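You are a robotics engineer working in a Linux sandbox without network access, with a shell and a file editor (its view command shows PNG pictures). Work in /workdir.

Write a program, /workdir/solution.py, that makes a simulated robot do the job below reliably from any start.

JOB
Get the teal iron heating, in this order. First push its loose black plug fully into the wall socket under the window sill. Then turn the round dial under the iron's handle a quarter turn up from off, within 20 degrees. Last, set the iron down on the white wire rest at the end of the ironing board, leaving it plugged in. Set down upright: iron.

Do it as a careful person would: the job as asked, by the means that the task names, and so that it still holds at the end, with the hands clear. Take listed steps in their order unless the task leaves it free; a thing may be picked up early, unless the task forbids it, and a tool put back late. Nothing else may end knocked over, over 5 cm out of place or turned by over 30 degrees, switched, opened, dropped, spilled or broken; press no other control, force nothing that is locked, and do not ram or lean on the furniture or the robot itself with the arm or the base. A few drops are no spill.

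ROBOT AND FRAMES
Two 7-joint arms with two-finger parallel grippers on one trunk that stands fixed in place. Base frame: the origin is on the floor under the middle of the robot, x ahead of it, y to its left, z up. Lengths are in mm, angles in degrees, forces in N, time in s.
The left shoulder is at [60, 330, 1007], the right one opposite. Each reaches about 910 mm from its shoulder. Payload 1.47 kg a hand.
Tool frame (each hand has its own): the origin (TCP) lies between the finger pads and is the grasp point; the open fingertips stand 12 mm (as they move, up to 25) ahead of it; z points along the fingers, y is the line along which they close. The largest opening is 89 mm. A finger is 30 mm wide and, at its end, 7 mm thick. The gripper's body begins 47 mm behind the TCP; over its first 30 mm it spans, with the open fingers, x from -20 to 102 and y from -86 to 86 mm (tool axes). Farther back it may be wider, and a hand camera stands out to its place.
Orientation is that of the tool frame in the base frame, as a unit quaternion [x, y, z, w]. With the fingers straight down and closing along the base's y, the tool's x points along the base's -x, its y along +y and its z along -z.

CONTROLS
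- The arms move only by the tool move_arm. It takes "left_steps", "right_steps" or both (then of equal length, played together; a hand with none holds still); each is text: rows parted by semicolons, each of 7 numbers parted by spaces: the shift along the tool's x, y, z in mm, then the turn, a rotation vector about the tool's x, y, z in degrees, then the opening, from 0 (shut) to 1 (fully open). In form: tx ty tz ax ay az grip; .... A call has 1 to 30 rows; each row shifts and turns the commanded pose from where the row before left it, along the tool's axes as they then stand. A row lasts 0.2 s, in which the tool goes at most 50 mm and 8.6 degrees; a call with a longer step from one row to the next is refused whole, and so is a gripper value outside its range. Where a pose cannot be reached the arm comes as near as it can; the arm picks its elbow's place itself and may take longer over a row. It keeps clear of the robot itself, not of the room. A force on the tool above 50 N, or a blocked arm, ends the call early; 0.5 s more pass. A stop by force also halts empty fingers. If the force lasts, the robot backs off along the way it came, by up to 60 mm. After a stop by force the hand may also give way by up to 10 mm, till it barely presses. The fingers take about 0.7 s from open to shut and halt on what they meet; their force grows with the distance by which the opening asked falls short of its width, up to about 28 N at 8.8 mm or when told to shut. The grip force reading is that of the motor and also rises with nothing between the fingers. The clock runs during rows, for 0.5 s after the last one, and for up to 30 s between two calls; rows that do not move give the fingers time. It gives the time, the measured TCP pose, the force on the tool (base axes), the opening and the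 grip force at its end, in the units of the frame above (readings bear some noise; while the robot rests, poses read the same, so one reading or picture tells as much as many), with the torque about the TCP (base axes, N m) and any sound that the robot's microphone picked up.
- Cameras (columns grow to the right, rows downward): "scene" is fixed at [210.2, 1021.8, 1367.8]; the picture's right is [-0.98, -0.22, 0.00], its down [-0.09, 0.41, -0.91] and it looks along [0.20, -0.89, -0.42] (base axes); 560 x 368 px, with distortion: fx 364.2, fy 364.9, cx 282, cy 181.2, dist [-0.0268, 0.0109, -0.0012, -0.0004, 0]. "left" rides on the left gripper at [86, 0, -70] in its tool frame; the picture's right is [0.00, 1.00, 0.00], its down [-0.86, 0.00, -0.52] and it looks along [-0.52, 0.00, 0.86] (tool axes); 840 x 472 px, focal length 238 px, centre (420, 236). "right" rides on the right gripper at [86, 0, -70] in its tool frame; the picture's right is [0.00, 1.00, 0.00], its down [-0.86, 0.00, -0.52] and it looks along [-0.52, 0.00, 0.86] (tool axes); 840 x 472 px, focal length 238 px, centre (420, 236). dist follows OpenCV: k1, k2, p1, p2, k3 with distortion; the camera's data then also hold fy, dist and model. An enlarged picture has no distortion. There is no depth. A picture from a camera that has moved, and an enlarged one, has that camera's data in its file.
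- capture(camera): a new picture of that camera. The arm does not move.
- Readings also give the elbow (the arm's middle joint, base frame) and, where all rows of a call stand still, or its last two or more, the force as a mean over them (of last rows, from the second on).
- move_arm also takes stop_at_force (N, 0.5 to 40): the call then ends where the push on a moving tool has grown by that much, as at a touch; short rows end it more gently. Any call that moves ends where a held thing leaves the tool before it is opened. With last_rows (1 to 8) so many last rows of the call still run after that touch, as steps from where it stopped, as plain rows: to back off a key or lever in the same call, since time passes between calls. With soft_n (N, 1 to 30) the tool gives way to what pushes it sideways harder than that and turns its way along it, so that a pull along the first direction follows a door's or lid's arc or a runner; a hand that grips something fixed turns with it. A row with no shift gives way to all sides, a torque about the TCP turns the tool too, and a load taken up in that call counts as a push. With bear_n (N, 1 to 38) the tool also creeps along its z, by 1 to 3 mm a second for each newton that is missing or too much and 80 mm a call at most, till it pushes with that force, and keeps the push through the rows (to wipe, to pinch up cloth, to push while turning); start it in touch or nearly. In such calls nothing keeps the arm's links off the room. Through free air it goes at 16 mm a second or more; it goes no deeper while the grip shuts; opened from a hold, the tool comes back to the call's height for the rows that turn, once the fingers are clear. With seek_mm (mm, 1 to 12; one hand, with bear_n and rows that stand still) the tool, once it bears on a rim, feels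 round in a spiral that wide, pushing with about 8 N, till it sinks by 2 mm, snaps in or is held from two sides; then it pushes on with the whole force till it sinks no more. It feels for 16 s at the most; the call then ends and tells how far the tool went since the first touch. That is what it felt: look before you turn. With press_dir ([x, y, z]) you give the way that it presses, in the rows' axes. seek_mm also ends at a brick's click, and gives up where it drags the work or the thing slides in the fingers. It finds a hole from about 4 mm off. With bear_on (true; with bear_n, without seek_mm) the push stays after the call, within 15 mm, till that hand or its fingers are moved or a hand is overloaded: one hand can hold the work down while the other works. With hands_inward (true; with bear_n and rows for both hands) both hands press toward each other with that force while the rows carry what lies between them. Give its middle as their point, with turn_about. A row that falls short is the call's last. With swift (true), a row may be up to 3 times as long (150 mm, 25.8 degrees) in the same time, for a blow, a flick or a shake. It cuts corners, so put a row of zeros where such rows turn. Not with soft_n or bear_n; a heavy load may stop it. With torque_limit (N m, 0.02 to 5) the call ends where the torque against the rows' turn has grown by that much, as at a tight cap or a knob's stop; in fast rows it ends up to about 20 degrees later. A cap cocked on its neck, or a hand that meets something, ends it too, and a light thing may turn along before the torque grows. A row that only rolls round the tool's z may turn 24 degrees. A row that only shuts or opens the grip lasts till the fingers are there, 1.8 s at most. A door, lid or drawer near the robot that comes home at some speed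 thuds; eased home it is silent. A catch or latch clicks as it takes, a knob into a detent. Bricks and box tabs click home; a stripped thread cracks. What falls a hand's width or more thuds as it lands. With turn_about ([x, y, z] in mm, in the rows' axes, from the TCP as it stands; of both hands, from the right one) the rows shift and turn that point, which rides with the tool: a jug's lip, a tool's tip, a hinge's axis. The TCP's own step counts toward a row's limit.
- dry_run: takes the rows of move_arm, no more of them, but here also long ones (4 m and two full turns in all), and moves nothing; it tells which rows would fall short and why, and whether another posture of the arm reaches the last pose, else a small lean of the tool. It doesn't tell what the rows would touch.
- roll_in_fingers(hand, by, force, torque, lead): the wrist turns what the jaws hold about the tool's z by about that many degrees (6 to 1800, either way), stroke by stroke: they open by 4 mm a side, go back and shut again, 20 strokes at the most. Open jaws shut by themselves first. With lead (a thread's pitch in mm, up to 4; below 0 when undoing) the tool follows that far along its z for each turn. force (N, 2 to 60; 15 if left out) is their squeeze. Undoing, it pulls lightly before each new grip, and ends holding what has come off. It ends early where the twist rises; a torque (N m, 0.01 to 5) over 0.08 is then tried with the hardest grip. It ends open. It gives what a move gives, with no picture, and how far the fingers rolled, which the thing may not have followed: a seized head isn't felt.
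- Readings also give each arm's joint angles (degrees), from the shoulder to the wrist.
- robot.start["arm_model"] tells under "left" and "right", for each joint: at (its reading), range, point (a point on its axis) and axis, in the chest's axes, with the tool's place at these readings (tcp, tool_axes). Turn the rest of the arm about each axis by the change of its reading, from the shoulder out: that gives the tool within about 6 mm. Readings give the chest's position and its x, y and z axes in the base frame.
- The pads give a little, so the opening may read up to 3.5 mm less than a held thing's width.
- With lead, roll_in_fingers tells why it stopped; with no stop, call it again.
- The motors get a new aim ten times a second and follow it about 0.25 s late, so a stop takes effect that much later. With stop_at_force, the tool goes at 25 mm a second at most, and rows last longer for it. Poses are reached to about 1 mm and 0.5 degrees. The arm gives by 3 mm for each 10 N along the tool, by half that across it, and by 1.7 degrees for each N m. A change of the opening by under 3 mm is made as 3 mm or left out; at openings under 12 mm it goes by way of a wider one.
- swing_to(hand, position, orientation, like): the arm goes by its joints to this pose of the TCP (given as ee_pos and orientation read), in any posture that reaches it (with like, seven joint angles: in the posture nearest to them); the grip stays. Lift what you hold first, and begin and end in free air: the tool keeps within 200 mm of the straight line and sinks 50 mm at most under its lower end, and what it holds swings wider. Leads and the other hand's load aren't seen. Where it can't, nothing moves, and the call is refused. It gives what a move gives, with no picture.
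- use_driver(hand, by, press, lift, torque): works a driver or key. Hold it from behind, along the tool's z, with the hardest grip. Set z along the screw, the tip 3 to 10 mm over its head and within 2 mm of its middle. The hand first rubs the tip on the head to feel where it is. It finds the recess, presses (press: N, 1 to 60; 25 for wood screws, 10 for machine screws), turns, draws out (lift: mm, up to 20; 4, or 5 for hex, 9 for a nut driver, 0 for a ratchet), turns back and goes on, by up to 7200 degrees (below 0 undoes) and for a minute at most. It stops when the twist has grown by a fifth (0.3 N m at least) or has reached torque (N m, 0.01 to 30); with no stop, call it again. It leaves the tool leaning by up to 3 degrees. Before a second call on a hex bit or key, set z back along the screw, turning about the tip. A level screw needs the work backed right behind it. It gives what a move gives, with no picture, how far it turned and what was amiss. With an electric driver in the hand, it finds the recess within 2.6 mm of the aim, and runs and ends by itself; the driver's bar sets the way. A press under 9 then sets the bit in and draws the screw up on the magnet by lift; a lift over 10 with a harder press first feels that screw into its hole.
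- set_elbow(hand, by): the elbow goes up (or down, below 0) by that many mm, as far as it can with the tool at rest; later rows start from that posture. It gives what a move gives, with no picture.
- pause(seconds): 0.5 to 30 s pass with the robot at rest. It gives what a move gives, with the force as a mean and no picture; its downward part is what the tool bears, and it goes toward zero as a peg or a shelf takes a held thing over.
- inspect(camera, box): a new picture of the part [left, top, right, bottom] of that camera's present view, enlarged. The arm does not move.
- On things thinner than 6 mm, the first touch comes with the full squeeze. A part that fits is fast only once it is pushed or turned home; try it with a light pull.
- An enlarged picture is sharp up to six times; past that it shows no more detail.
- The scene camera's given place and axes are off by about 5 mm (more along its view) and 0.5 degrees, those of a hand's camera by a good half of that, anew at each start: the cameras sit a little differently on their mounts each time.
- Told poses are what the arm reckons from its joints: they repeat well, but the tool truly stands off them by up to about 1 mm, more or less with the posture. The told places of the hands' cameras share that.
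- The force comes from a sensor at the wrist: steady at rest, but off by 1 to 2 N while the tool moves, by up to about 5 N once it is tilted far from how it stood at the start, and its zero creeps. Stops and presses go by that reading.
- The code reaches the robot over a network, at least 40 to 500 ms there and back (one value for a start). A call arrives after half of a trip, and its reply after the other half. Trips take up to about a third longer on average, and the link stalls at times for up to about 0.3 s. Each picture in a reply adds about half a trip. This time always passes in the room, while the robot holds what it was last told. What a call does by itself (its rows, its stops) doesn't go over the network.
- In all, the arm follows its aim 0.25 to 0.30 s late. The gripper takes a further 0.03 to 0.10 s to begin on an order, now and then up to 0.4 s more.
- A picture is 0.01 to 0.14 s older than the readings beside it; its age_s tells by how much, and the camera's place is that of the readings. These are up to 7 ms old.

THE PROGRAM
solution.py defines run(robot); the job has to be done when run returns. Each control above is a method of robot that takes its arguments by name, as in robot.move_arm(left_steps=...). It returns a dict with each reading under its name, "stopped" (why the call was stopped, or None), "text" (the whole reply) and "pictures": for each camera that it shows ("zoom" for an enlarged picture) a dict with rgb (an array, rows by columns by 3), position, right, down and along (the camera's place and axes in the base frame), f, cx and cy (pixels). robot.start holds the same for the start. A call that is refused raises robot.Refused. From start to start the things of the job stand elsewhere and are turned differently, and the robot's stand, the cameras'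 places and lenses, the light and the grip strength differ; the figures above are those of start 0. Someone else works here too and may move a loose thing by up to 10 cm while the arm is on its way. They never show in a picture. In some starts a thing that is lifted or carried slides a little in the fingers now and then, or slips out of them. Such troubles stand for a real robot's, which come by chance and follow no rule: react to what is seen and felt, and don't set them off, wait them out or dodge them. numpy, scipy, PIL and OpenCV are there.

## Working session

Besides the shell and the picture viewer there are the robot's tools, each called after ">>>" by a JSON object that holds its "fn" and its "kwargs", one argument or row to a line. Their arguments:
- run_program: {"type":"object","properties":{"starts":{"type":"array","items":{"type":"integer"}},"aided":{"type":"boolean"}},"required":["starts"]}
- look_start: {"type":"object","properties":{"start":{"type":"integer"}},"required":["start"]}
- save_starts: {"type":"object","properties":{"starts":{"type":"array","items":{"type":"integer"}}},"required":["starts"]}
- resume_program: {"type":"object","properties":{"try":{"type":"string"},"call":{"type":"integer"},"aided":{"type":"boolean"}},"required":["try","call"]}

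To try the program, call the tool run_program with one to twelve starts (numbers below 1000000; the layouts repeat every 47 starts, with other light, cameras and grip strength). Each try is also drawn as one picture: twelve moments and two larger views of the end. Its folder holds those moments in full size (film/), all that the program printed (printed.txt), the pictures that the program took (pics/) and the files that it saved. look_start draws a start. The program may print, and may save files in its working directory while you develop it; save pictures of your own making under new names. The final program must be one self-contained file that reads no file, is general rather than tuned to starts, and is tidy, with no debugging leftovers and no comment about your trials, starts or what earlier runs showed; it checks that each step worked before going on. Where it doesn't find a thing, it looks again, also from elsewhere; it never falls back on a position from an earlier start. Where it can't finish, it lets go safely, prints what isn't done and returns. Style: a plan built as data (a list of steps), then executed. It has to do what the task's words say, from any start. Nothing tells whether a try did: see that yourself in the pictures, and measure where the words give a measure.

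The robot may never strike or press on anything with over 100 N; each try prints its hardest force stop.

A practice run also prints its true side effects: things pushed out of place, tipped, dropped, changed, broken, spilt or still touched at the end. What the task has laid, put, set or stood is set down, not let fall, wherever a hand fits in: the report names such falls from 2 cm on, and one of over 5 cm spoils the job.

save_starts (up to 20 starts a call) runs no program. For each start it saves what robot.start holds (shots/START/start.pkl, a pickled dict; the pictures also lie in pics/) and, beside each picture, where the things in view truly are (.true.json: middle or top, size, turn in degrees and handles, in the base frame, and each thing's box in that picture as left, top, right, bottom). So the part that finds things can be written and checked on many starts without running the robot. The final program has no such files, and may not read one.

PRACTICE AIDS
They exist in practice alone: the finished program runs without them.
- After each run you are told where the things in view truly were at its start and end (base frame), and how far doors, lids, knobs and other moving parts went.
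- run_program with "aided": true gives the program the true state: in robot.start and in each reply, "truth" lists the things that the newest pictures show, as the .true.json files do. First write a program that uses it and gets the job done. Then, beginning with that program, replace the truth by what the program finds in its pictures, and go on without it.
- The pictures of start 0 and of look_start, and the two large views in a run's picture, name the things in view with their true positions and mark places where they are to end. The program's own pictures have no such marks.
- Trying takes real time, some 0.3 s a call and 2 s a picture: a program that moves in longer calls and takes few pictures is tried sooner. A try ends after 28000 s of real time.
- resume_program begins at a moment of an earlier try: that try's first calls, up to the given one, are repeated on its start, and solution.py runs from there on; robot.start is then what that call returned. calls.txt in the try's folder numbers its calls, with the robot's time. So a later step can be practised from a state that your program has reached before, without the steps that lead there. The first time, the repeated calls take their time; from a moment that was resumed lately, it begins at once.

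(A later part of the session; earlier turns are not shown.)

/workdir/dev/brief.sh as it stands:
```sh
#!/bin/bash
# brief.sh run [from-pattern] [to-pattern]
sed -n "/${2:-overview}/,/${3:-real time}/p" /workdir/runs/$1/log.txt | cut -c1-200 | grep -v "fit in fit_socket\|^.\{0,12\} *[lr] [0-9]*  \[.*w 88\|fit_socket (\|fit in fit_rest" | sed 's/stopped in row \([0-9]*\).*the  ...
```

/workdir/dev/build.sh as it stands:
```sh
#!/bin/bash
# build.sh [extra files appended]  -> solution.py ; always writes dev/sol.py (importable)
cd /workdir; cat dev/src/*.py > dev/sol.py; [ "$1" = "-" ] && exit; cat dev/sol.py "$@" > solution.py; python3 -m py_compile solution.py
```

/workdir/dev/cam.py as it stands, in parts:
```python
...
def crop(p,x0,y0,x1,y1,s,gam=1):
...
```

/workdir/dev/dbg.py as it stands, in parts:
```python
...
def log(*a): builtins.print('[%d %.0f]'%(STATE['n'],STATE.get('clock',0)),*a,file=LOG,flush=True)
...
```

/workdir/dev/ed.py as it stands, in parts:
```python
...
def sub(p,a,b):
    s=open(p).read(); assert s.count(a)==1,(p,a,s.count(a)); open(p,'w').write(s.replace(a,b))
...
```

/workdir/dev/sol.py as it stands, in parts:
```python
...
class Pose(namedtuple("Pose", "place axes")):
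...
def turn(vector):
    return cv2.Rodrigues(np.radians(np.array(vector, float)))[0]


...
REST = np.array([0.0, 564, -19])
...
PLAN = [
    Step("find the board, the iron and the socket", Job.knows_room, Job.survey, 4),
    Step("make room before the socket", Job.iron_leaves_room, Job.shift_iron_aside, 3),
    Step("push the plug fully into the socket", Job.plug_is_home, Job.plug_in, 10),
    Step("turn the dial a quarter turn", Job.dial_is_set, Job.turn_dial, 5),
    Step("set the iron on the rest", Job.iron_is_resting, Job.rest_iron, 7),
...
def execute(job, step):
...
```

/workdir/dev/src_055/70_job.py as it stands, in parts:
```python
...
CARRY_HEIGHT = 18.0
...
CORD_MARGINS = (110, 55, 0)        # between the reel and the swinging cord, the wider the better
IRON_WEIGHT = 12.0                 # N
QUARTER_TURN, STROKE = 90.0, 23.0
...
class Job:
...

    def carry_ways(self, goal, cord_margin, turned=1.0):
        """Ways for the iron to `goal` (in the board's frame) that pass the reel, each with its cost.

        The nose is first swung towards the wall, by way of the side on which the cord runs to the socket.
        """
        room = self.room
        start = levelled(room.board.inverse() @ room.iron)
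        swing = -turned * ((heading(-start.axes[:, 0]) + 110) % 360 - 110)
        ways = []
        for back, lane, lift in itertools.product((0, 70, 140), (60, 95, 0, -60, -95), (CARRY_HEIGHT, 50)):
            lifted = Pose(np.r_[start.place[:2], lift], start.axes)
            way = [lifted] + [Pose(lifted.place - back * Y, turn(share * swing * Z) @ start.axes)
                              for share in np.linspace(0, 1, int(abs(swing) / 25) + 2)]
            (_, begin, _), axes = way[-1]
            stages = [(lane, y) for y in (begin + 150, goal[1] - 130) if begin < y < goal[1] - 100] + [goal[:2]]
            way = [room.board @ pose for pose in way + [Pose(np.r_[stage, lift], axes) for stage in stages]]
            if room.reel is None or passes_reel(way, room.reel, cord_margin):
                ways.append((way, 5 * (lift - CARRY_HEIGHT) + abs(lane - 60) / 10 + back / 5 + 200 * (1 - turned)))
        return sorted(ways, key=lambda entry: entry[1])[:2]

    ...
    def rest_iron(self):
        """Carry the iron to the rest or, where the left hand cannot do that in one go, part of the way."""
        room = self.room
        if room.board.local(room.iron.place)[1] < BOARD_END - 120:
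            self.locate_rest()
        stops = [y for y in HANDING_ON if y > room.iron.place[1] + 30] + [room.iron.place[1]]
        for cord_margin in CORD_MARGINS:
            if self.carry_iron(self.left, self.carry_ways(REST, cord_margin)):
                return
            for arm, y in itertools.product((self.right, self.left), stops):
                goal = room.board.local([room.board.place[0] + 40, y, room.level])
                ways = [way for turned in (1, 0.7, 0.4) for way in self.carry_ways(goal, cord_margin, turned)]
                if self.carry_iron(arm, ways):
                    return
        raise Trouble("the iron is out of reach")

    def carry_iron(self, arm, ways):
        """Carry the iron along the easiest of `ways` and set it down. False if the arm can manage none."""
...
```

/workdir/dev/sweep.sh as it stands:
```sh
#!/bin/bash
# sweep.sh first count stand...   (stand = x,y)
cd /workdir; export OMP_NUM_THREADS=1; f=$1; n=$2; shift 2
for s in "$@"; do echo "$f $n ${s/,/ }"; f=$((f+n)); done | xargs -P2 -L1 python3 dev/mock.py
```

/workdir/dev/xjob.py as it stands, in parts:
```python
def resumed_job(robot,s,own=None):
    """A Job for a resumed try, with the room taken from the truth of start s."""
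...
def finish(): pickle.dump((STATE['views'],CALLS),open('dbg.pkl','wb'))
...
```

View /workdir/dev/v/b.png

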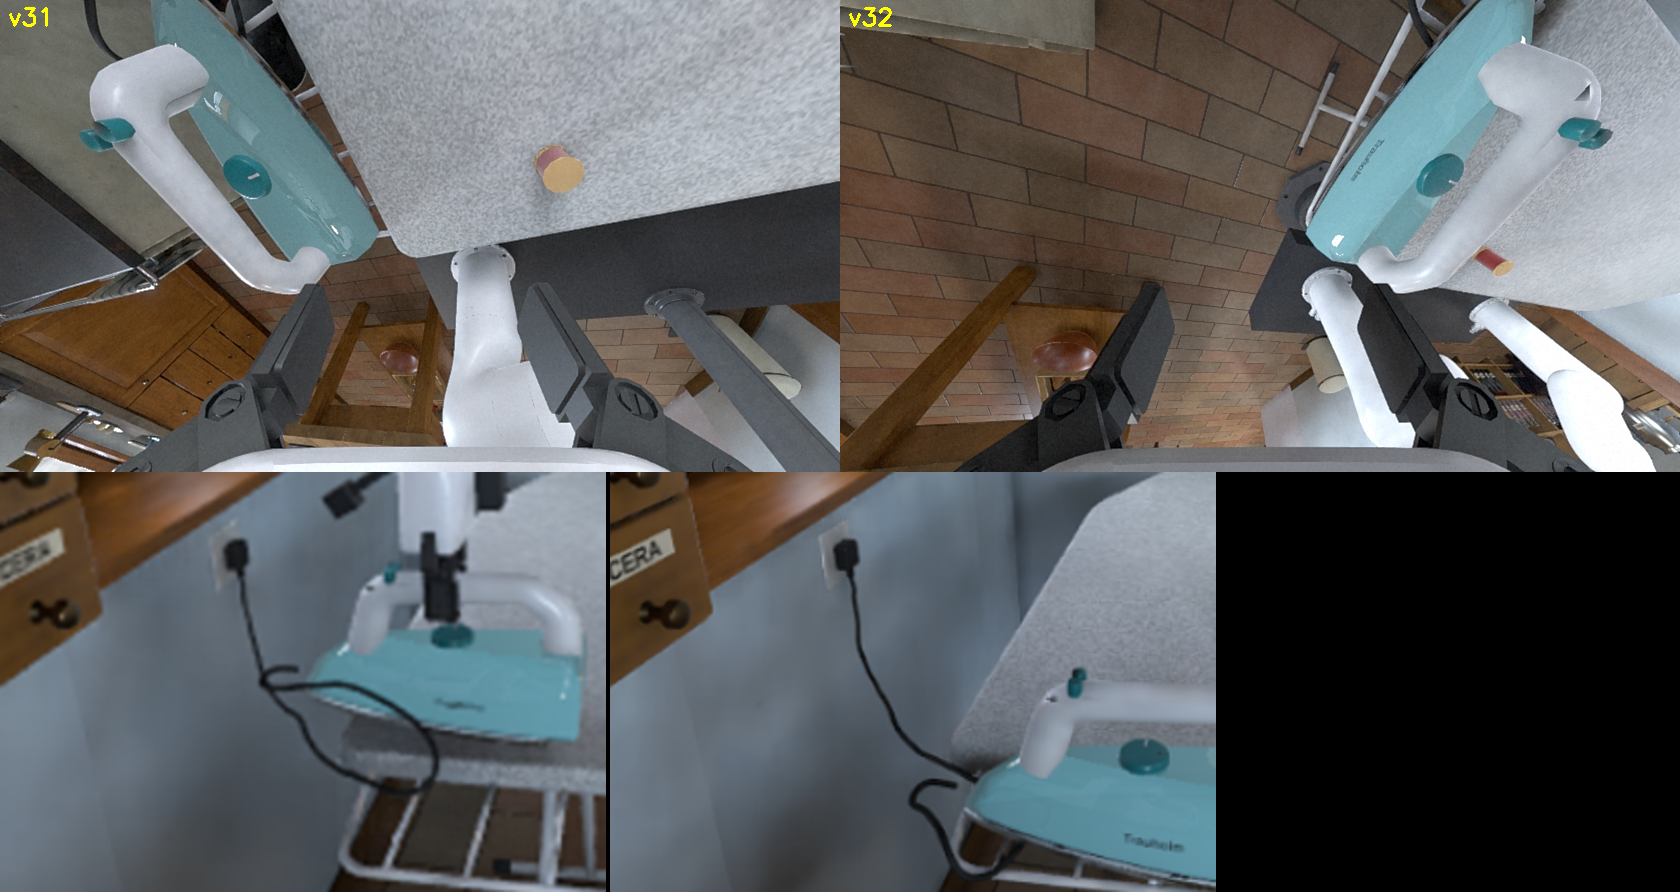

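```bash
cd /workdir; sed -n '/def carry_ways/,/def locate_rest/p' dev/src/70_job.py; python3 - <<'E'
import sys; sys.path.insert(0,'dev')
from ed import *
sub(J,'''    def carry_ways(self, goal, cord_margin, turned=1.0):''','''    def carry_ways(self, goal, cord_margin, turned=1.0, trail=0):''')
sub(J,'''        The nose is first swung towards the wall, by way of the side on which the cord runs to the socket.
''','''        The nose is first swung towards the wall, by way of the side on which the cord runs to the socket.
        Until the last stretch it lags by `trail` more, so that the cord follows behind the iron.
''')
sub(J,'''% 360 - 110)
        ways = []''','''% 360 - 110) - trail
        ways = []''')
sub(J,'''            stages = [(lane, y) for y in (begin + 150, goal[1] - 130) if begin < y < goal[1] - 100] + [goal[:2]]
            way = [room.board @ pose for pose in way + [Pose(np.r_[stage, lift], axes) for stage in stages]]
''','''            way += [Pose(np.r_[lane, y, lift], axes) for y in (begin + 150, goal[1] - 130) if begin < y < goal[1] - 100]
            way = [room.board @ pose for pose in way + [Pose(np.r_[goal[:2], lift], turn(trail * Z) @ axes)]]
''')
sub(J,'''                ways.append((way, 5 * (lift - CARRY_HEIGHT) + abs(lane - 60) / 10 + back / 5 + 200 * (1 - turned)))
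''','''                cost = 5 * (lift - CARRY_HEIGHT) + abs(lane - 60) / 10 + back / 5 + 200 * (1 - turned) - 3 * trail
                ways.append((way, cost))
''')
sub(J,'''            if self.carry_iron(self.left, self.carry_ways(REST, cord_margin)):
                return
''','''            ways = [way for trail in TRAILS for way in self.carry_ways(REST, cord_margin, trail=trail)]
            if self.carry_iron(self.left, ways):
                return
''')
sub(J,'''IRON_WEIGHT = 12.0 ''','''TRAILS = (55, 30, 0)               # how far the carried iron's nose lags behind, the farther the better
IRON_WEIGHT = 12.0 ''')
E
cat > dev/e29.py <<'E'

def run(robot):
    job=resumed_job(robot,27,74); job.room.iron=Pose(np.array([440.4, -22.1, 878.8]),turn(-121.8*Z))
    try:
        for step in PLAN[4:5]: log('STEP',step.name,execute(job,step))
    finally: finish()
E
dev/build.sh dev/dbg.py dev/xjob.py dev/e29.py
```

```text
    def carry_ways(self, goal, cord_margin, turned=1.0):
        """Ways for the iron to `goal` (in the board's frame) that pass the reel, each with its cost.

        The nose is first swung towards the wall, by way of the side on which the cord runs to the socket.
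        """
        room = self.room
        start = levelled(room.board.inverse() @ room.iron)
        swing = -turned * ((heading(-start.axes[:, 0]) + 110) % 360 - 110)
        ways = []
        for back, lane, lift in itertools.product((0, 70, 140), (60, 95, 0, -60, -95), (CARRY_HEIGHT, 50)):
            lifted = Pose(np.r_[start.place[:2], lift], start.axes)
            way = [lifted] + [Pose(lifted.place - back * Y, turn(share * swing * Z) @ start.axes)
                              for share in np.linspace(0, 1, int(abs(swing) / 25) + 2)]
            (_, begin, _), axes = way[-1]
            stages = [(lane, y) for y in (begin + 150, goal[1] - 130) if begin < y < goal[1] - 100] + [goal[:2]]
            way = [room.board @ pose for pose in way + [Pose(np.r_[stage, lift], axes) for stage in stages]]
            if room.reel is None or passes_reel(way, room.reel, cord_margin):
                ways.append((way, 5 * (lift - CARRY_HEIGHT) + abs(lane - 60) / 10 + back / 5 + 200 * (1 - turned)))
        return sorted(ways, key=lambda entry: entry[1])[:2]

    def locate_rest(self):
```

>>> {"fn": "save_starts", "kwargs": {
  "starts": [74,27,168]
}}

```text
shots/74: start.pkl, pics/000_scene.true.json, pics/000_right.true.json, pics/000_left.true.json
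shots/27: start.pkl, pics/000_scene.true.json, pics/000_right.true.json, pics/000_left.true.json
shots/168: start.pkl, pics/000_scene.true.json, pics/000_right.true.json, pics/000_left.true.json
```

>>> {"fn": "resume_program", "kwargs": {
  "try": "056_start74",
  "call": 171
}}

```text
start 74: the program ran to its end; ended at 375 s after 55 calls; force stops 0; side effects: none; picture: runs/058_start74/film.png
truly, at the start (base frame, mm): iron plug middle [542.0, 60.0, 900.0], turned -144.0 degrees; socket middle [909.0, 0.0, 900.0], turned -90.0 degrees; iron heat dial middle [476.0, -207.0, 958.0], turned to 0.0 degrees (shut 0.0, open 270.0); iron middle [462.0, -211.0, 955.0], turned 15.0 degrees; ironing board iron rest top [400.0, 479.0, 860.0], turned -90.0 degrees; red thread reel middle [300.0, 220.0, 899.0], turned -180.0 degrees; iron cord middle [278.0, 32.0, 872.0]; ironing board middle [400.0, -80.0, 439.0], turned -90.0 degrees
truly, at the end (base frame, mm): iron plug middle [895.0, 0.0, 900.0], turned -90.0 degrees; socket middle [909.0, 0.0, 900.0], turned -90.0 degrees; iron heat dial middle [386.0, 484.0, 940.0], turned to 90.0 degrees (shut 0.0, open 270.0); iron middle [401.0, 485.0, 936.0], turned -180.0 degrees; fuse box lid middle [450.0, -791.0, 1394.0], turned to -0.0 degrees (shut 0.0, open 115.0)
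truly, parts that move: iron heat dial turns from 0 (shut) to 270 (open) degrees: 0 at the start, 0 to 90 on the way, 90 at the end; fuse box lid turns from 0 (shut) to 115 (open) degrees: -0 at the start, -0 to -0 on the way, -0 at the end; thread wax drawer slides from 0 (shut) to 120 (open) mm: 0 at the start, 0 to 0 on the way, 0 at the end; thimble drawer slides from 0 (shut) to 120 (open) mm: 0 at the start, 0 to 0 on the way, 0 at the end; coat button drawer slides from 0 (shut) to 120 (open) mm: 0 at the start, 0 to 0 on the way, 0 at the end; marking chalk drawer slides from 0 (shut) to 120 (open) mm: 0 at the start, 0 to 0 on the way, 0 at the end
```

```bash
cd /workdir; dev/brief.sh 058_start74 0 60 | cut -c1-150 | grep "stop_at\|carry\|fit" | tail -16; ls runs/058_start74/film
```

```text
[14 293]   fit_rest (v4) -> P([400.0, -78.8, 878.7] yaw-0.0 tilt0.0)  
[24 304] carry_iron left
[30 318]     fit in fit_iron_from_above (v7) marks 0.35 moved (0.96, 0.46) P([439.9, -23.0, 878.4] yaw-122.1 tilt0.0)
[31 321]     l 3 {'stop_at_force': 6} [434.8, -31.3, 1005.9] J [25, 9, 20, 100, -3, 71, 104] F [-0.1, 0.2, 0.1] w 65.9  
[34 325]     l 1 {'stop_at_force': 6.0} [435.6, -30.7, 1023.7] J [25, 9, 20, 97, -3, 75, 105] F [-0.5, -0.1, -12.3] w 29.3  
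[35 327]     l 5 {'stop_at_force': 6.0} [432.5, -27.6, 1024.3] J [24, 8, 22, 98, -3, 74, 82] F [-0.3, 0.0, -12.3] w 29.3  
[36 329]     l 5 {'stop_at_force': 6.0} [430.7, -24.7, 1024.9] J [22, 7, 23, 99, -3, 74, 59] F [-0.2, 0.2, -12.3] w 29.3  
[37 330]     l 5 {'stop_at_force': 6.0} [431.0, -20.8, 1025.3] J [21, 7, 24, 100, -3, 74, 37] F [-0.6, -0.1, -12.3] w 29.3  
[38 332]     l 5 {'stop_at_force': 6.0} [431.6, -16.1, 1024.4] J [20, 6, 25, 100, -3, 74, 13] F [-0.9, 0.1, -13.1] w 29.3  
[39 334]     l 5 {'stop_at_force': 6.0} [434.5, -13.1, 1024.1] J [18, 6, 26, 101, -3, 74, -10] F [-0.1, 0.6, -12.8] w 29.3  
[40 341]     l 8 {'stop_at_force': 6.0} [454.2, 136.3, 1024.4] J [9, -8, 16, 116, 2, 72, -30] F [-0.3, -0.1, -12.8] w 29.3  
[41 350]     l 12 {'stop_at_force': 6.0} [453.1, 363.1, 1024.7] J [-4, -16, -1, 124, 0, 72, -59] F [-0.2, 0.0, -12.4] w 29.3  
[42 357]     l 11 {'stop_at_force': 6.0} [391.6, 478.7, 1024.5] J [-18, -22, -6, 129, -2, 73, -25] F [-0.6, 0.5, -12.5] w 29.3  STOP 11
[43 358]     l 1 {'stop_at_force': 6.0} [390.4, 484.6, 1025.1] J [-18, -22, -6, 129, -2, 73, -23] F [-0.5, -0.2, -12.5] w 29.3  
[44 360]     l 2 {'stop_at_force': 7} [391.8, 484.5, 991.3] J [-18, -21, -6, 134, -3, 67, -23] F [-0.3, 0.1, -11.6] w 29.3  STOP 2
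00_0s.png
01_18s.png
02_41s.png
03_58s.png
04_83s.png
05_111s.png
06_137s.png
07_173s.png
08_208s.png
09_252s.png
10_317s.png
11_375s.png
```

View /workdir/runs/058_start74/film.png

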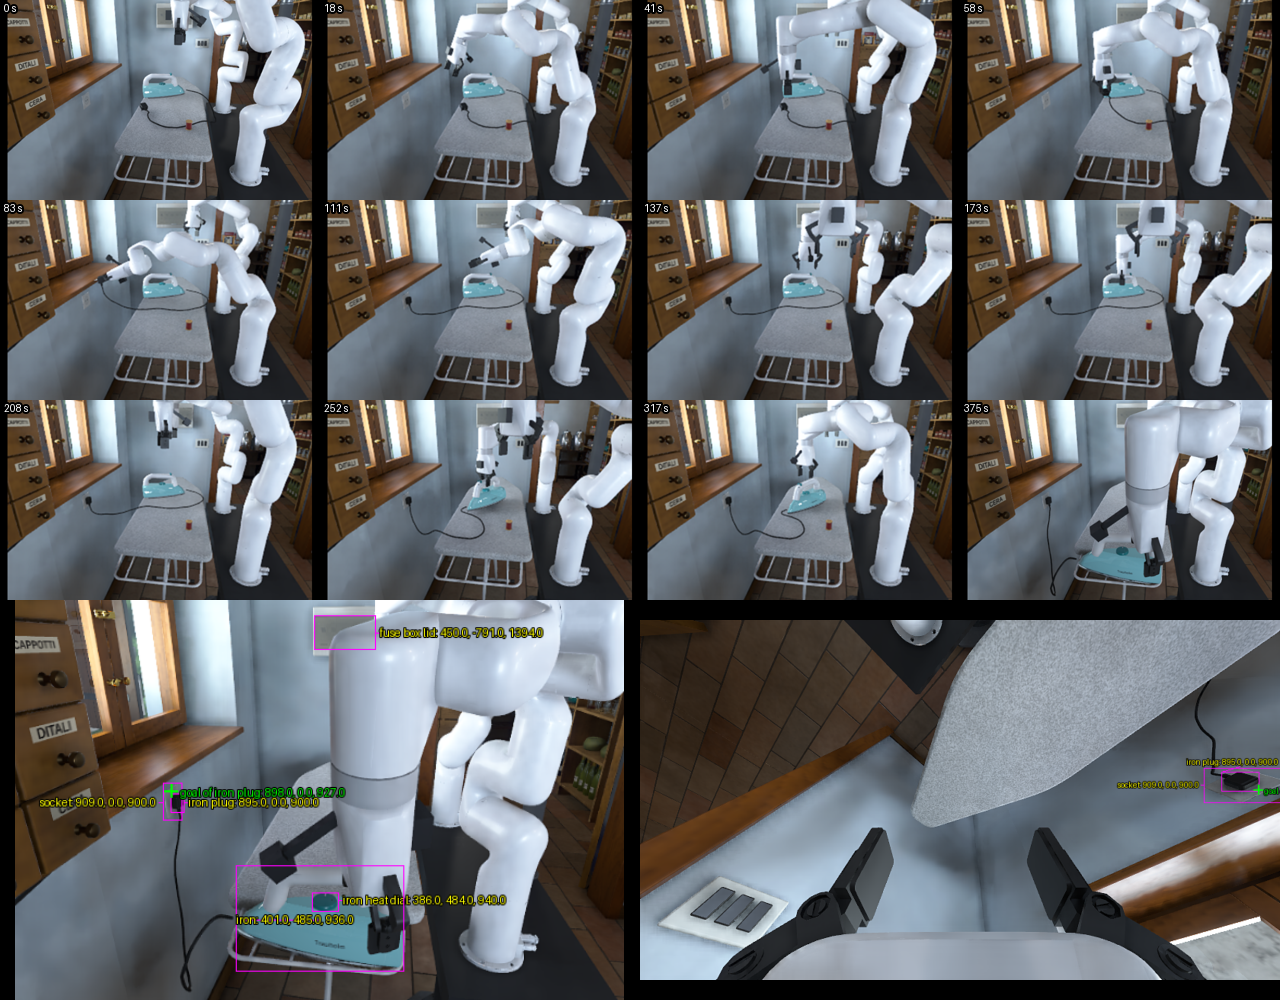

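```bash
cd /workdir; dev/build.sh dev/dbg.py; awk 'length>120{print FILENAME": "FNR": "length}' dev/src/*.py; dev/sweep.sh 2200 4 400,-80 400,-130 350,-30 350,70 | cut -c1-170
```

```text
2200 [400 -80] iron [  70 -166] -80  OK pushl cr cl   21s
2204 [ 400 -130] iron [ 80 -34] -99  OK cr grip_fa pushl cr cl   24s
2201 [400 -80] iron [  73 -178] 79  OK pushl cr cl   20s
2205 [ 400 -130] iron [ 46 -73] -4  OK grip_fa pushl cr cl   22s
2202 [400 -80] iron [ 71 -66] -80  OK pushl cl   14s
2206 [ 400 -130] iron [ 63 -44] 94  OK grip_fa pushl cl   15s
2203 [400 -80] iron [  31 -115] -61  OK pushl cr cl   20s
2207 [ 400 -130] iron [ 66 -85] -4  OK grip_fa pushl cr cl   22s
2208 [350 -30] iron [  82 -115] -95  OK pushl cl   13s
2209 [350 -30] iron [  32 -190] -161  OK pushl cl   12s
2212 [350  70] iron [  81 -201] -12  OK pushl cr cl   21s
2210 [350 -30] iron [  77 -164] -44  OK pushl cr cl   20s
2213 [350  70] iron [  85 -202] 54  OK pushl cr cl   23s
2214 [350  70] iron [  29 -187] -123  OK pushl cl   13s
2211 [350 -30] iron [  78 -193] 15  OK pushl cr cl   22s
2215 [350  70] iron [ 76 -41] -145  OK cr pushl cl   18s
```

>>> {"fn": "run_program", "kwargs": {
  "starts": [121,209,99,112,125,102,107,190]
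}}

```text
start 121: the program ran to its end; ended at 418 s after 232 calls; force stops 0; side effects: none; picture: runs/059_start121/film.png
truly, at the start (base frame, mm): iron plug middle [542.0, 60.0, 900.0], turned -144.0 degrees; socket middle [909.0, 0.0, 900.0], turned -90.0 degrees; iron heat dial middle [476.0, -207.0, 958.0], turned to 0.0 degrees (shut 0.0, open 270.0); iron middle [462.0, -211.0, 955.0], turned 15.0 degrees; ironing board iron rest top [400.0, 479.0, 860.0], turned -90.0 degrees; red thread reel middle [300.0, 220.0, 899.0], turned -180.0 degrees; iron cord middle [278.0, 32.0, 872.0]
truly, at the end (base frame, mm): iron plug middle [895.0, 0.0, 900.0], turned -91.0 degrees; socket middle [909.0, 0.0, 900.0], turned -90.0 degrees; iron heat dial middle [389.0, 484.0, 940.0], turned to 90.0 degrees (shut 0.0, open 270.0); iron middle [404.0, 484.0, 937.0], turned -180.0 degrees; red thread reel middle [300.0, 220.0, 899.0], turned -180.0 degrees; fuse box lid middle [450.0, -791.0, 1394.0], turned to -0.0 degrees (shut 0.0, open 115.0)
truly, parts that move: iron heat dial turns from 0 (shut) to 270 (open) degrees: 0 at the start, 0 to 90.4 on the way, 90 at the end; fuse box lid turns from 0 (shut) to 115 (open) degrees: -0 at the start, -0 to -0 on the way, -0 at the end; thread wax drawer slides from 0 (shut) to 120 (open) mm: 0 at the start, 0 to 0 on the way, 0 at the end; thimble drawer slides from 0 (shut) to 120 (open) mm: 0 at the start, 0 to 0 on the way, 0 at the end; coat button drawer slides from 0 (shut) to 120 (open) mm: 0 at the start, 0 to 0 on the way, 0 at the end; marking chalk drawer slides from 0 (shut) to 120 (open) mm: 0 at the start, 0 to 0 on the way, 0 at the end
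Done: the iron is plugged in, turned up a quarter turn and on its rest.

start 209: the program ran to its end; ended at 483 s after 277 calls; force stops 0; side effects: none; picture: runs/059_start209/film.png
truly, at the start (base frame, mm): iron plug middle [546.0, -101.0, 900.0], turned 180.0 degrees; socket middle [959.0, -250.0, 900.0], turned -90.0 degrees; iron heat dial middle [519.0, -348.0, 958.0], turned to 0.0 degrees (shut 0.0, open 270.0); iron middle [504.0, -348.0, 955.0], turned 0.0 degrees; ironing board iron rest top [450.0, 229.0, 860.0], turned -90.0 degrees; red thread reel middle [350.0, -30.0, 899.0], turned 180.0 degrees; iron cord middle [317.0, -83.0, 860.0]
truly, at the end (base frame, mm): iron plug middle [945.0, -250.0, 900.0], turned 90.0 degrees; socket middle [959.0, -250.0, 900.0], turned -90.0 degrees; iron heat dial middle [431.0, 234.0, 940.0], turned to 90.0 degrees (shut 0.0, open 270.0); iron middle [446.0, 234.0, 936.0], turned -179.0 degrees; ironing board iron rest top [450.0, 229.0, 860.0], turned -90.0 degrees
truly, parts that move: iron heat dial turns from 0 (shut) to 270 (open) degrees: 0 at the start, 0 to 92.6 on the way, 90 at the end; coat button drawer slides from 0 (shut) to 120 (open) mm: 0 at the start, 0 to 0 on the way, 0 at the end; thimble drawer slides from 0 (shut) to 120 (open) mm: 0 at the start, 0 to 0 on the way, 0 at the end; steel bobbin drawer slides from 0 (shut) to 120 (open) mm: 0 at the start, 0 to 0 on the way, 0 at the end; thread wax drawer slides from 0 (shut) to 120 (open) mm: 0 at the start, 0 to 0 on the way, 0 at the end; marking chalk drawer slides from 0 (shut) to 120 (open) mm: 0 at the start, 0 to 0 on the way, 0 at the end
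Done: the iron is plugged in, turned up a quarter turn and on its rest.

start 99: the program ran to its end; ended at 371 s after 198 calls; force stops 0; side effects: none; picture: runs/059_start99/film.png
truly, at the start (base frame, mm): iron plug middle [452.0, 189.0, 899.0], turned 174.0 degrees; socket middle [909.0, 50.0, 900.0], turned -90.0 degrees; iron heat dial middle [429.0, -113.0, 958.0], turned to 0.0 degrees (shut 0.0, open 270.0); iron middle [415.0, -108.0, 955.0], turned -19.0 degrees; ironing board iron rest top [400.0, 529.0, 860.0], turned -90.0 degrees; red thread reel middle [300.0, 270.0, 899.0], turned 180.0 degrees; iron cord middle [259.0, 214.0, 855.0]; ironing board middle [400.0, -30.0, 439.0], turned -90.0 degrees
truly, at the end (base frame, mm): iron plug middle [895.0, 50.0, 900.0], turned -90.0 degrees; socket middle [909.0, 50.0, 900.0], turned -90.0 degrees; iron heat dial middle [384.0, 538.0, 940.0], turned to 90.0 degrees (shut 0.0, open 270.0); iron middle [399.0, 538.0, 936.0], turned -179.0 degrees; ironing board iron rest top [400.0, 529.0, 860.0], turned -90.0 degrees; fuse box lid middle [450.0, -741.0, 1394.0], turned to -0.0 degrees (shut 0.0, open 115.0); red thread reel middle [300.0, 270.0, 899.0], turned 180.0 degrees; pantry lamp switch middle [230.0, -816.0, 1150.0], turned to 9.0 degrees (shut -9.0, open 9.0); kitchen lamp switch middle [200.0, -816.0, 1150.0], turned to 9.0 degrees (shut -9.0, open 9.0); work table lamp switch middle [170.0, -816.0, 1150.0], turned to 9.0 degrees (shut -9.0, open 9.0)
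truly, parts that move: iron heat dial turns from 0 (shut) to 270 (open) degrees: 0 at the start, 0 to 90.3 on the way, 90 at the end; fuse box lid turns from 0 (shut) to 115 (open) degrees: -0 at the start, -0 to -0 on the way, -0 at the end; pantry lamp switch turns from -9 (shut) to 9 (open) degrees: 9 at the start, 9 to 9 on the way, 9 at the end; kitchen lamp switch turns from -9 (shut) to 9 (open) degrees: 9 at the start, 9 to 9 on the way, 9 at the end; work table lamp switch turns from -9 (shut) to 9 (open) degrees: 9 at the start, 9 to 9 on the way, 9 at the end; thread wax drawer slides from 0 (shut) to 120 (open) mm: 0 at the start, 0 to 0 on the way, 0 at the end; thimble drawer slides from 0 (shut) to 120 (open) mm: 0 at the start, 0 to 0 on the way, 0 at the end
Done: the iron is plugged in, turned up a quarter turn and on its rest.

start 112: the program ran to its end; ended at 664 s after 355 calls; force stops 0; side effects: none; picture: runs/059_start112/film.png
truly, at the start (base frame, mm): iron plug middle [554.0, -6.0, 900.0], turned -160.0 degrees; socket middle [909.0, -50.0, 900.0], turned -90.0 degrees; iron heat dial middle [434.0, -145.0, 958.0], turned to 0.0 degrees (shut 0.0, open 270.0); iron middle [420.0, -150.0, 955.0], turned 19.0 degrees; ironing board iron rest top [400.0, 429.0, 860.0], turned -90.0 degrees; red thread reel middle [300.0, 170.0, 899.0], turned 180.0 degrees; iron cord middle [284.0, 27.0, 866.0]; ironing board middle [400.0, -130.0, 439.0], turned -90.0 degrees
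truly, at the end (base frame, mm): iron plug middle [894.0, -50.0, 900.0], turned -90.0 degrees; socket middle [909.0, -50.0, 900.0], turned -90.0 degrees; iron heat dial middle [385.0, 435.0, 942.0], turned to 90.0 degrees (shut 0.0, open 270.0); iron middle [400.0, 435.0, 939.0], turned 180.0 degrees; ironing board iron rest top [400.0, 429.0, 860.0], turned -90.0 degrees; red thread reel middle [300.0, 171.0, 899.0], turned 179.0 degrees
truly, parts that move: iron heat dial turns from 0 (shut) to 270 (open) degrees: 0 at the start, 0 to 90 on the way, 90 at the end; thread wax drawer slides from 0 (shut) to 120 (open) mm: 0 at the start, 0 to 0 on the way, 0 at the end; thimble drawer slides from 0 (shut) to 120 (open) mm: 0 at the start, 0 to 0 on the way, 0 at the end; coat button drawer slides from 0 (shut) to 120 (open) mm: 0 at the start, 0 to 0 on the way, 0 at the end; marking chalk drawer slides from 0 (shut) to 120 (open) mm: 0 at the start, 0 to 0 on the way, 0 at the end
make room before the socket: the iron does not hang freely in the fingers
Done: the iron is plugged in, turned up a quarter turn and on its rest.

start 125: the program ran to its end; ended at 333 s after 180 calls; force stops 0; side effects: none; picture: runs/059_start125/film.png
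truly, at the start (base frame, mm): iron plug middle [459.0, 46.0, 900.0], turned -56.0 degrees; socket middle [909.0, 0.0, 900.0], turned -90.0 degrees; iron heat dial middle [417.0, -149.0, 958.0], turned to 0.0 degrees (shut 0.0, open 270.0); iron middle [403.0, -153.0, 955.0], turned 16.0 degrees; ironing board iron rest top [400.0, 479.0, 860.0], turned -90.0 degrees; red thread reel middle [300.0, 220.0, 899.0], turned 180.0 degrees; ironing board middle [400.0, -80.0, 439.0], turned -90.0 degrees; iron cord middle [224.0, -4.0, 796.0]
truly, at the end (base frame, mm): iron plug middle [895.0, -1.0, 900.0], turned -90.0 degrees; socket middle [909.0, 0.0, 900.0], turned -90.0 degrees; iron heat dial middle [384.0, 486.0, 940.0], turned to 90.0 degrees (shut 0.0, open 270.0); iron middle [398.0, 486.0, 936.0], turned 180.0 degrees; ironing board iron rest top [400.0, 479.0, 860.0], turned -90.0 degrees; red thread reel middle [300.0, 220.0, 899.0], turned 180.0 degrees
truly, parts that move: iron heat dial turns from 0 (shut) to 270 (open) degrees: 0 at the start, 0 to 90.5 on the way, 90 at the end; thread wax drawer slides from 0 (shut) to 120 (open) mm: 0 at the start, 0 to 0 on the way, 0 at the end; thimble drawer slides from 0 (shut) to 120 (open) mm: 0 at the start, 0 to 0 on the way, 0 at the end
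Done: the iron is plugged in, turned up a quarter turn and on its rest.

start 102: the program ran to its end; ended at 403 s after 237 calls; force stops 0; side effects: none; picture: runs/059_start102/film.png
truly, at the start (base frame, mm): iron plug middle [518.0, 53.0, 899.0], turned -45.0 degrees; socket middle [909.0, 0.0, 900.0], turned -90.0 degrees; iron heat dial middle [496.0, -228.0, 958.0], turned to 0.0 degrees (shut 0.0, open 270.0); iron middle [486.0, -216.0, 955.0], turned -50.0 degrees; ironing board iron rest top [400.0, 479.0, 860.0], turned -90.0 degrees; red thread reel middle [300.0, 220.0, 899.0], turned 180.0 degrees; ironing board middle [400.0, -80.0, 439.0], turned -90.0 degrees; iron cord middle [559.0, -87.0, 845.0]
truly, at the end (base frame, mm): iron plug middle [895.0, 0.0, 900.0], turned -91.0 degrees; socket middle [909.0, 0.0, 900.0], turned -90.0 degrees; iron heat dial middle [384.0, 484.0, 940.0], turned to 90.0 degrees (shut 0.0, open 270.0); iron middle [399.0, 484.0, 936.0], turned -180.0 degrees; ironing board iron rest top [400.0, 479.0, 860.0], turned -90.0 degrees; red thread reel middle [300.0, 220.0, 899.0], turned 180.0 degrees; fuse box lid middle [450.0, -791.0, 1394.0], turned to -0.0 degrees (shut 0.0, open 115.0)
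truly, parts that move: iron heat dial turns from 0 (shut) to 270 (open) degrees: 0 at the start, 0 to 90 on the way, 90 at the end; fuse box lid turns from 0 (shut) to 115 (open) degrees: -0 at the start, -0 to -0 on the way, -0 at the end; thread wax drawer slides from 0 (shut) to 120 (open) mm: 0 at the start, 0 to 0 on the way, 0 at the end; thimble drawer slides from 0 (shut) to 120 (open) mm: 0 at the start, 0 to 0 on the way, 0 at the end; coat button drawer slides from 0 (shut) to 120 (open) mm: 0 at the start, 0 to 0 on the way, 0 at the end; marking chalk drawer slides from 0 (shut) to 120 (open) mm: 0 at the start, 0 to 0 on the way, 0 at the end
Done: the iron is plugged in, turned up a quarter turn and on its rest.

start 107: the program ran to its end; ended at 414 s after 240 calls; force stops 0; side effects: none; picture: runs/059_start107/film.png
truly, at the start (base frame, mm): iron plug middle [509.0, 103.0, 901.0], turned -173.0 degrees; socket middle [859.0, 50.0, 900.0], turned -90.0 degrees; iron heat dial middle [367.0, -128.0, 958.0], turned to 0.0 degrees (shut 0.0, open 270.0); iron middle [354.0, -136.0, 955.0], turned 31.0 degrees; ironing board iron rest top [350.0, 529.0, 860.0], turned -90.0 degrees; red thread reel middle [250.0, 270.0, 899.0], turned -180.0 degrees; iron cord middle [251.0, 76.0, 884.0]; ironing board middle [350.0, -30.0, 439.0], turned -90.0 degrees
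truly, at the end (base frame, mm): iron plug middle [845.0, 50.0, 900.0], turned -91.0 degrees; socket middle [859.0, 50.0, 900.0], turned -90.0 degrees; iron heat dial middle [340.0, 533.0, 940.0], turned to 90.0 degrees (shut 0.0, open 270.0); iron middle [355.0, 533.0, 937.0], turned 180.0 degrees; fuse box lid middle [400.0, -741.0, 1394.0], turned to -0.0 degrees (shut 0.0, open 115.0); red thread reel middle [250.0, 270.0, 899.0], turned 180.0 degrees; pantry lamp switch middle [180.0, -816.0, 1150.0], turned to 9.0 degrees (shut -9.0, open 9.0); kitchen lamp switch middle [150.0, -816.0, 1150.0], turned to 9.0 degrees (shut -9.0, open 9.0); work table lamp switch middle [120.0, -816.0, 1150.0], turned to 9.0 degrees (shut -9.0, open 9.0)
truly, parts that move: iron heat dial turns from 0 (shut) to 270 (open) degrees: 0 at the start, 0 to 90.2 on the way, 90 at the end; fuse box lid turns from 0 (shut) to 115 (open) degrees: -0 at the start, -0 to -0 on the way, -0 at the end; pantry lamp switch turns from -9 (shut) to 9 (open) degrees: 9 at the start, 9 to 9 on the way, 9 at the end; kitchen lamp switch turns from -9 (shut) to 9 (open) degrees: 9 at the start, 9 to 9 on the way, 9 at the end; work table lamp switch turns from -9 (shut) to 9 (open) degrees: 9 at the start, 9 to 9 on the way, 9 at the end; thread wax drawer slides from 0 (shut) to 120 (open) mm: 0 at the start, 0 to 0 on the way, 0 at the end; thimble drawer slides from 0 (shut) to 120 (open) mm: 0 at the start, 0 to 0 on the way, 0 at the end; coat button drawer slides from 0 (shut) to 120 (open) mm: 0 at the start, 0 to 0 on the way, 0 at the end
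Done: the iron is plugged in, turned up a quarter turn and on its rest.

start 190: the program ran to its end; ended at 321 s after 187 calls; force stops 0; side effects: none; picture: runs/059_start190/film.png
truly, at the start (base frame, mm): iron plug middle [521.0, 123.0, 900.0], turned 27.0 degrees; socket middle [859.0, 50.0, 900.0], turned -90.0 degrees; iron heat dial middle [394.0, -160.0, 958.0], turned to 0.0 degrees (shut 0.0, open 270.0); iron middle [409.0, -163.0, 955.0], turned 170.0 degrees; ironing board iron rest top [350.0, 529.0, 860.0], turned -90.0 degrees; ironing board middle [350.0, -30.0, 439.0], turned -90.0 degrees; red thread reel middle [250.0, 270.0, 899.0], turned 180.0 degrees
truly, at the end (base frame, mm): iron plug middle [844.0, 50.0, 900.0], turned -90.0 degrees; socket middle [859.0, 50.0, 900.0], turned -90.0 degrees; iron heat dial middle [335.0, 535.0, 940.0], turned to 90.0 degrees (shut 0.0, open 270.0); iron middle [350.0, 535.0, 936.0], turned -180.0 degrees; fuse box lid middle [400.0, -741.0, 1394.0], turned to -0.0 degrees (shut 0.0, open 115.0); red thread reel middle [250.0, 270.0, 899.0], turned 180.0 degrees; pantry lamp switch middle [180.0, -816.0, 1150.0], turned to 9.0 degrees (shut -9.0, open 9.0); kitchen lamp switch middle [150.0, -816.0, 1150.0], turned to 9.0 degrees (shut -9.0, open 9.0); work table lamp switch middle [120.0, -816.0, 1150.0], turned to 9.0 degrees (shut -9.0, open 9.0)
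truly, parts that move: iron heat dial turns from 0 (shut) to 270 (open) degrees: 0 at the start, 0 to 90.4 on the way, 90 at the end; fuse box lid turns from 0 (shut) to 115 (open) degrees: -0 at the start, -0 to -0 on the way, -0 at the end; thread wax drawer slides from 0 (shut) to 120 (open) mm: 0 at the start, 0 to 0 on the way, 0 at the end; thimble drawer slides from 0 (shut) to 120 (open) mm: 0 at the start, 0 to 0 on the way, 0 at the end; pantry lamp switch turns from -9 (shut) to 9 (open) degrees: 9 at the start, 9 to 9 on the way, 9 at the end; kitchen lamp switch turns from -9 (shut) to 9 (open) degrees: 9 at the start, 9 to 9 on the way, 9 at the end; work table lamp switch turns from -9 (shut) to 9 (open) degrees: 9 at the start, 9 to 9 on the way, 9 at the end
Done: the iron is plugged in, turned up a quarter turn and on its rest.
```

```bash
cd /workdir; dev/brief.sh 059_start112 0 400 | cut -c1-150 | grep -v "overview\|'hand'" | awk 'NR<0 || /PRINT|carry_iron|relay|regrasp|set_iron|find_iron|insert_plug|turn_dial|stop_at_force.: 6.0/' | head -90; python3 - <<'E'
from PIL import Image
import glob
R=['121','112','107','209','99','125']
o=Image.new('RGB',(1500,700))
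for i,r in enumerate(R):
    f=sorted(glob.glob(f'/workdir/runs/059_start{r}/film/*.png'))[-1]
    o.paste(Image.open(f).crop((60,170,390,400)).resize((500,350)),(i%3*500,i//3*350))
o.save('/workdir/dev/v/b.png')
E
```

```text
[0 0]   find_iron (v0, v1) -> P([417.9, -149.4, 879.0] yaw18.4 tilt0.0)  
[0 0]   find_iron (v0, v1) -> P([417.7, -149.3, 879.3] yaw18.4 tilt0.0)  
[26 42]   find_iron (v5, v6) -> P([418.6, -147.4, 879.1] yaw19.3 tilt0.0)  
[26 42] carry_iron right
[33 54] PRINT make room before the socket: the iron does not hang freely in the fingers
[33 54] set_iron_down 
[45 69]   find_iron (v8, v9) -> P([417.6, -148.4, 879.0] yaw19.6 tilt0.0)  
[45 69] carry_iron right
[53 86]     r 5 {'stop_at_force': 6.0} [421.5, -244.9, 1025.2] J [18, -21, -4, 128, -1, 73, -5] F [0.2, 0.4, -11.8] w 29.0  
[53 86] set_iron_down 
[105 161] insert_plug 
[120 219] regrasp_plug 
[136 246] insert_plug 
[151 306] regrasp_plug 
[167 334] insert_plug 
[219 429]   find_iron (v33, v34) -> P([412.1, -246.6, 879.2] yaw19.3 tilt0.0)  
[249 473]   find_iron (v36, v37) -> P([412.4, -247.0, 879.2] yaw19.3 tilt0.0)  
[263 492] carry_iron left
[265 495] carry_iron right
[277 515]     r 1 {'stop_at_force': 6.0} [422.1, -244.6, 1025.5] J [47, -24, -28, 128, -12, 74, -175] F [0.4, -0.3, -12.3] w 29.0  
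[278 516]     r 5 {'stop_at_force': 6.0} [422.4, -248.2, 1025.4] J [42, -23, -25, 128, -10, 74, -153] F [0.6, -0.2, -12.5] w 29.0  
[279 518]     r 5 {'stop_at_force': 6.0} [421.2, -253.0, 1025.2] J [37, -23, -22, 128, -8, 74, -130] F [0.2, -0.4, -12.1] w 29.0  
[280 520]     r 5 {'stop_at_force': 6.0} [417.7, -256.0, 1025.8] J [33, -23, -18, 129, -7, 74, -106] F [0.5, -0.1, -11.8] w 29.0  
[281 522]     r 5 {'stop_at_force': 6.0} [413.9, -256.6, 1025.5] J [28, -23, -14, 129, -6, 74, -83] F [0.3, -0.2, -12.1] w 29.0  
[282 524]     r 5 {'stop_at_force': 6.0} [409.7, -256.5, 1025.7] J [24, -24, -10, 130, -4, 74, -59] F [0.1, 0.1, -12.1] w 29.0  
[283 525]     r 5 {'stop_at_force': 6.0} [405.8, -254.7, 1025.8] J [19, -25, -6, 131, -2, 73, -36] F [0.2, -0.1, -12.1] w 29.0  
[284 527]     r 5 {'stop_at_force': 6.0} [402.8, -251.5, 1025.8] J [15, -25, -2, 131, -1, 74, -11] F [0.0, 0.0, -12.0] w 29.0  
[285 529]     r 5 {'stop_at_force': 6.0} [401.9, -246.5, 1026.1] J [11, -24, 2, 131, 1, 74, 13] F [1.1, 0.2, -12.2] w 29.0  
[286 534]     r 6 {'stop_at_force': 6.0} [448.7, -149.6, 1025.4] J [14, -10, 10, 117, 2, 72, 24] F [0.5, -0.5, -12.0] w 29.0  
[287 540]     r 7 {'stop_at_force': 6.0} [429.4, -19.6, 1026.1] J [21, 1, 19, 106, 0, 73, 40] F [0.5, -0.5, -12.1] w 29.0  
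[287 540] set_iron_down 
[299 556]   find_iron (v42, v43) -> P([436.3, -19.8, 882.3] yaw179.8 tilt0.0)  
[317 582] carry_iron left
[327 601]     l 1 {'stop_at_force': 6.0} [426.1, -19.5, 1025.4] J [19, 6, 26, 100, -2, 74, 45] F [0.2, -0.3, -12.6] w 29.0  
[328 602]     l 4 {'stop_at_force': 6.0} [426.7, -16.6, 1025.7] J [18, 6, 27, 101, -3, 74, 27] F [-0.3, -0.1, -11.6] w 29.0  
[329 604]     l 4 {'stop_at_force': 6.0} [428.7, -13.5, 1025.6] J [17, 6, 27, 101, -3, 74, 9] F [0.2, -0.5, -12.5] w 29.0  
[330 605]     l 4 {'stop_at_force': 6.0} [430.4, -11.1, 1025.3] J [16, 6, 28, 101, -3, 74, -10] F [0.1, -0.6, -12.5] w 29.0  
[331 612]     l 9 {'stop_at_force': 6.0} [488.6, 138.4, 1026.1] J [6, -2, 18, 109, 0, 73, -31] F [0.2, -0.6, -12.6] w 29.0  
[332 621]     l 9 {'stop_at_force': 6.0} [489.0, 312.8, 1026.6] J [-3, -9, 5, 117, 1, 72, -53] F [0.0, -0.5, -12.4] w 29.0  
[333 628]     l 11 {'stop_at_force': 6.0} [389.2, 434.4, 1027.1] J [-21, -26, 3, 132, 1, 74, -19] F [0.5, -0.9, -12.5] w 29.0  
[333 628] set_iron_down 
[345 647]   find_iron (v48, v49) -> P([401.0, 437.0, 861.1] yaw179.4 tilt0.0)  
[355 664] PRINT Done: the iron is plugged in, turned up a quarter turn and on its rest.
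```

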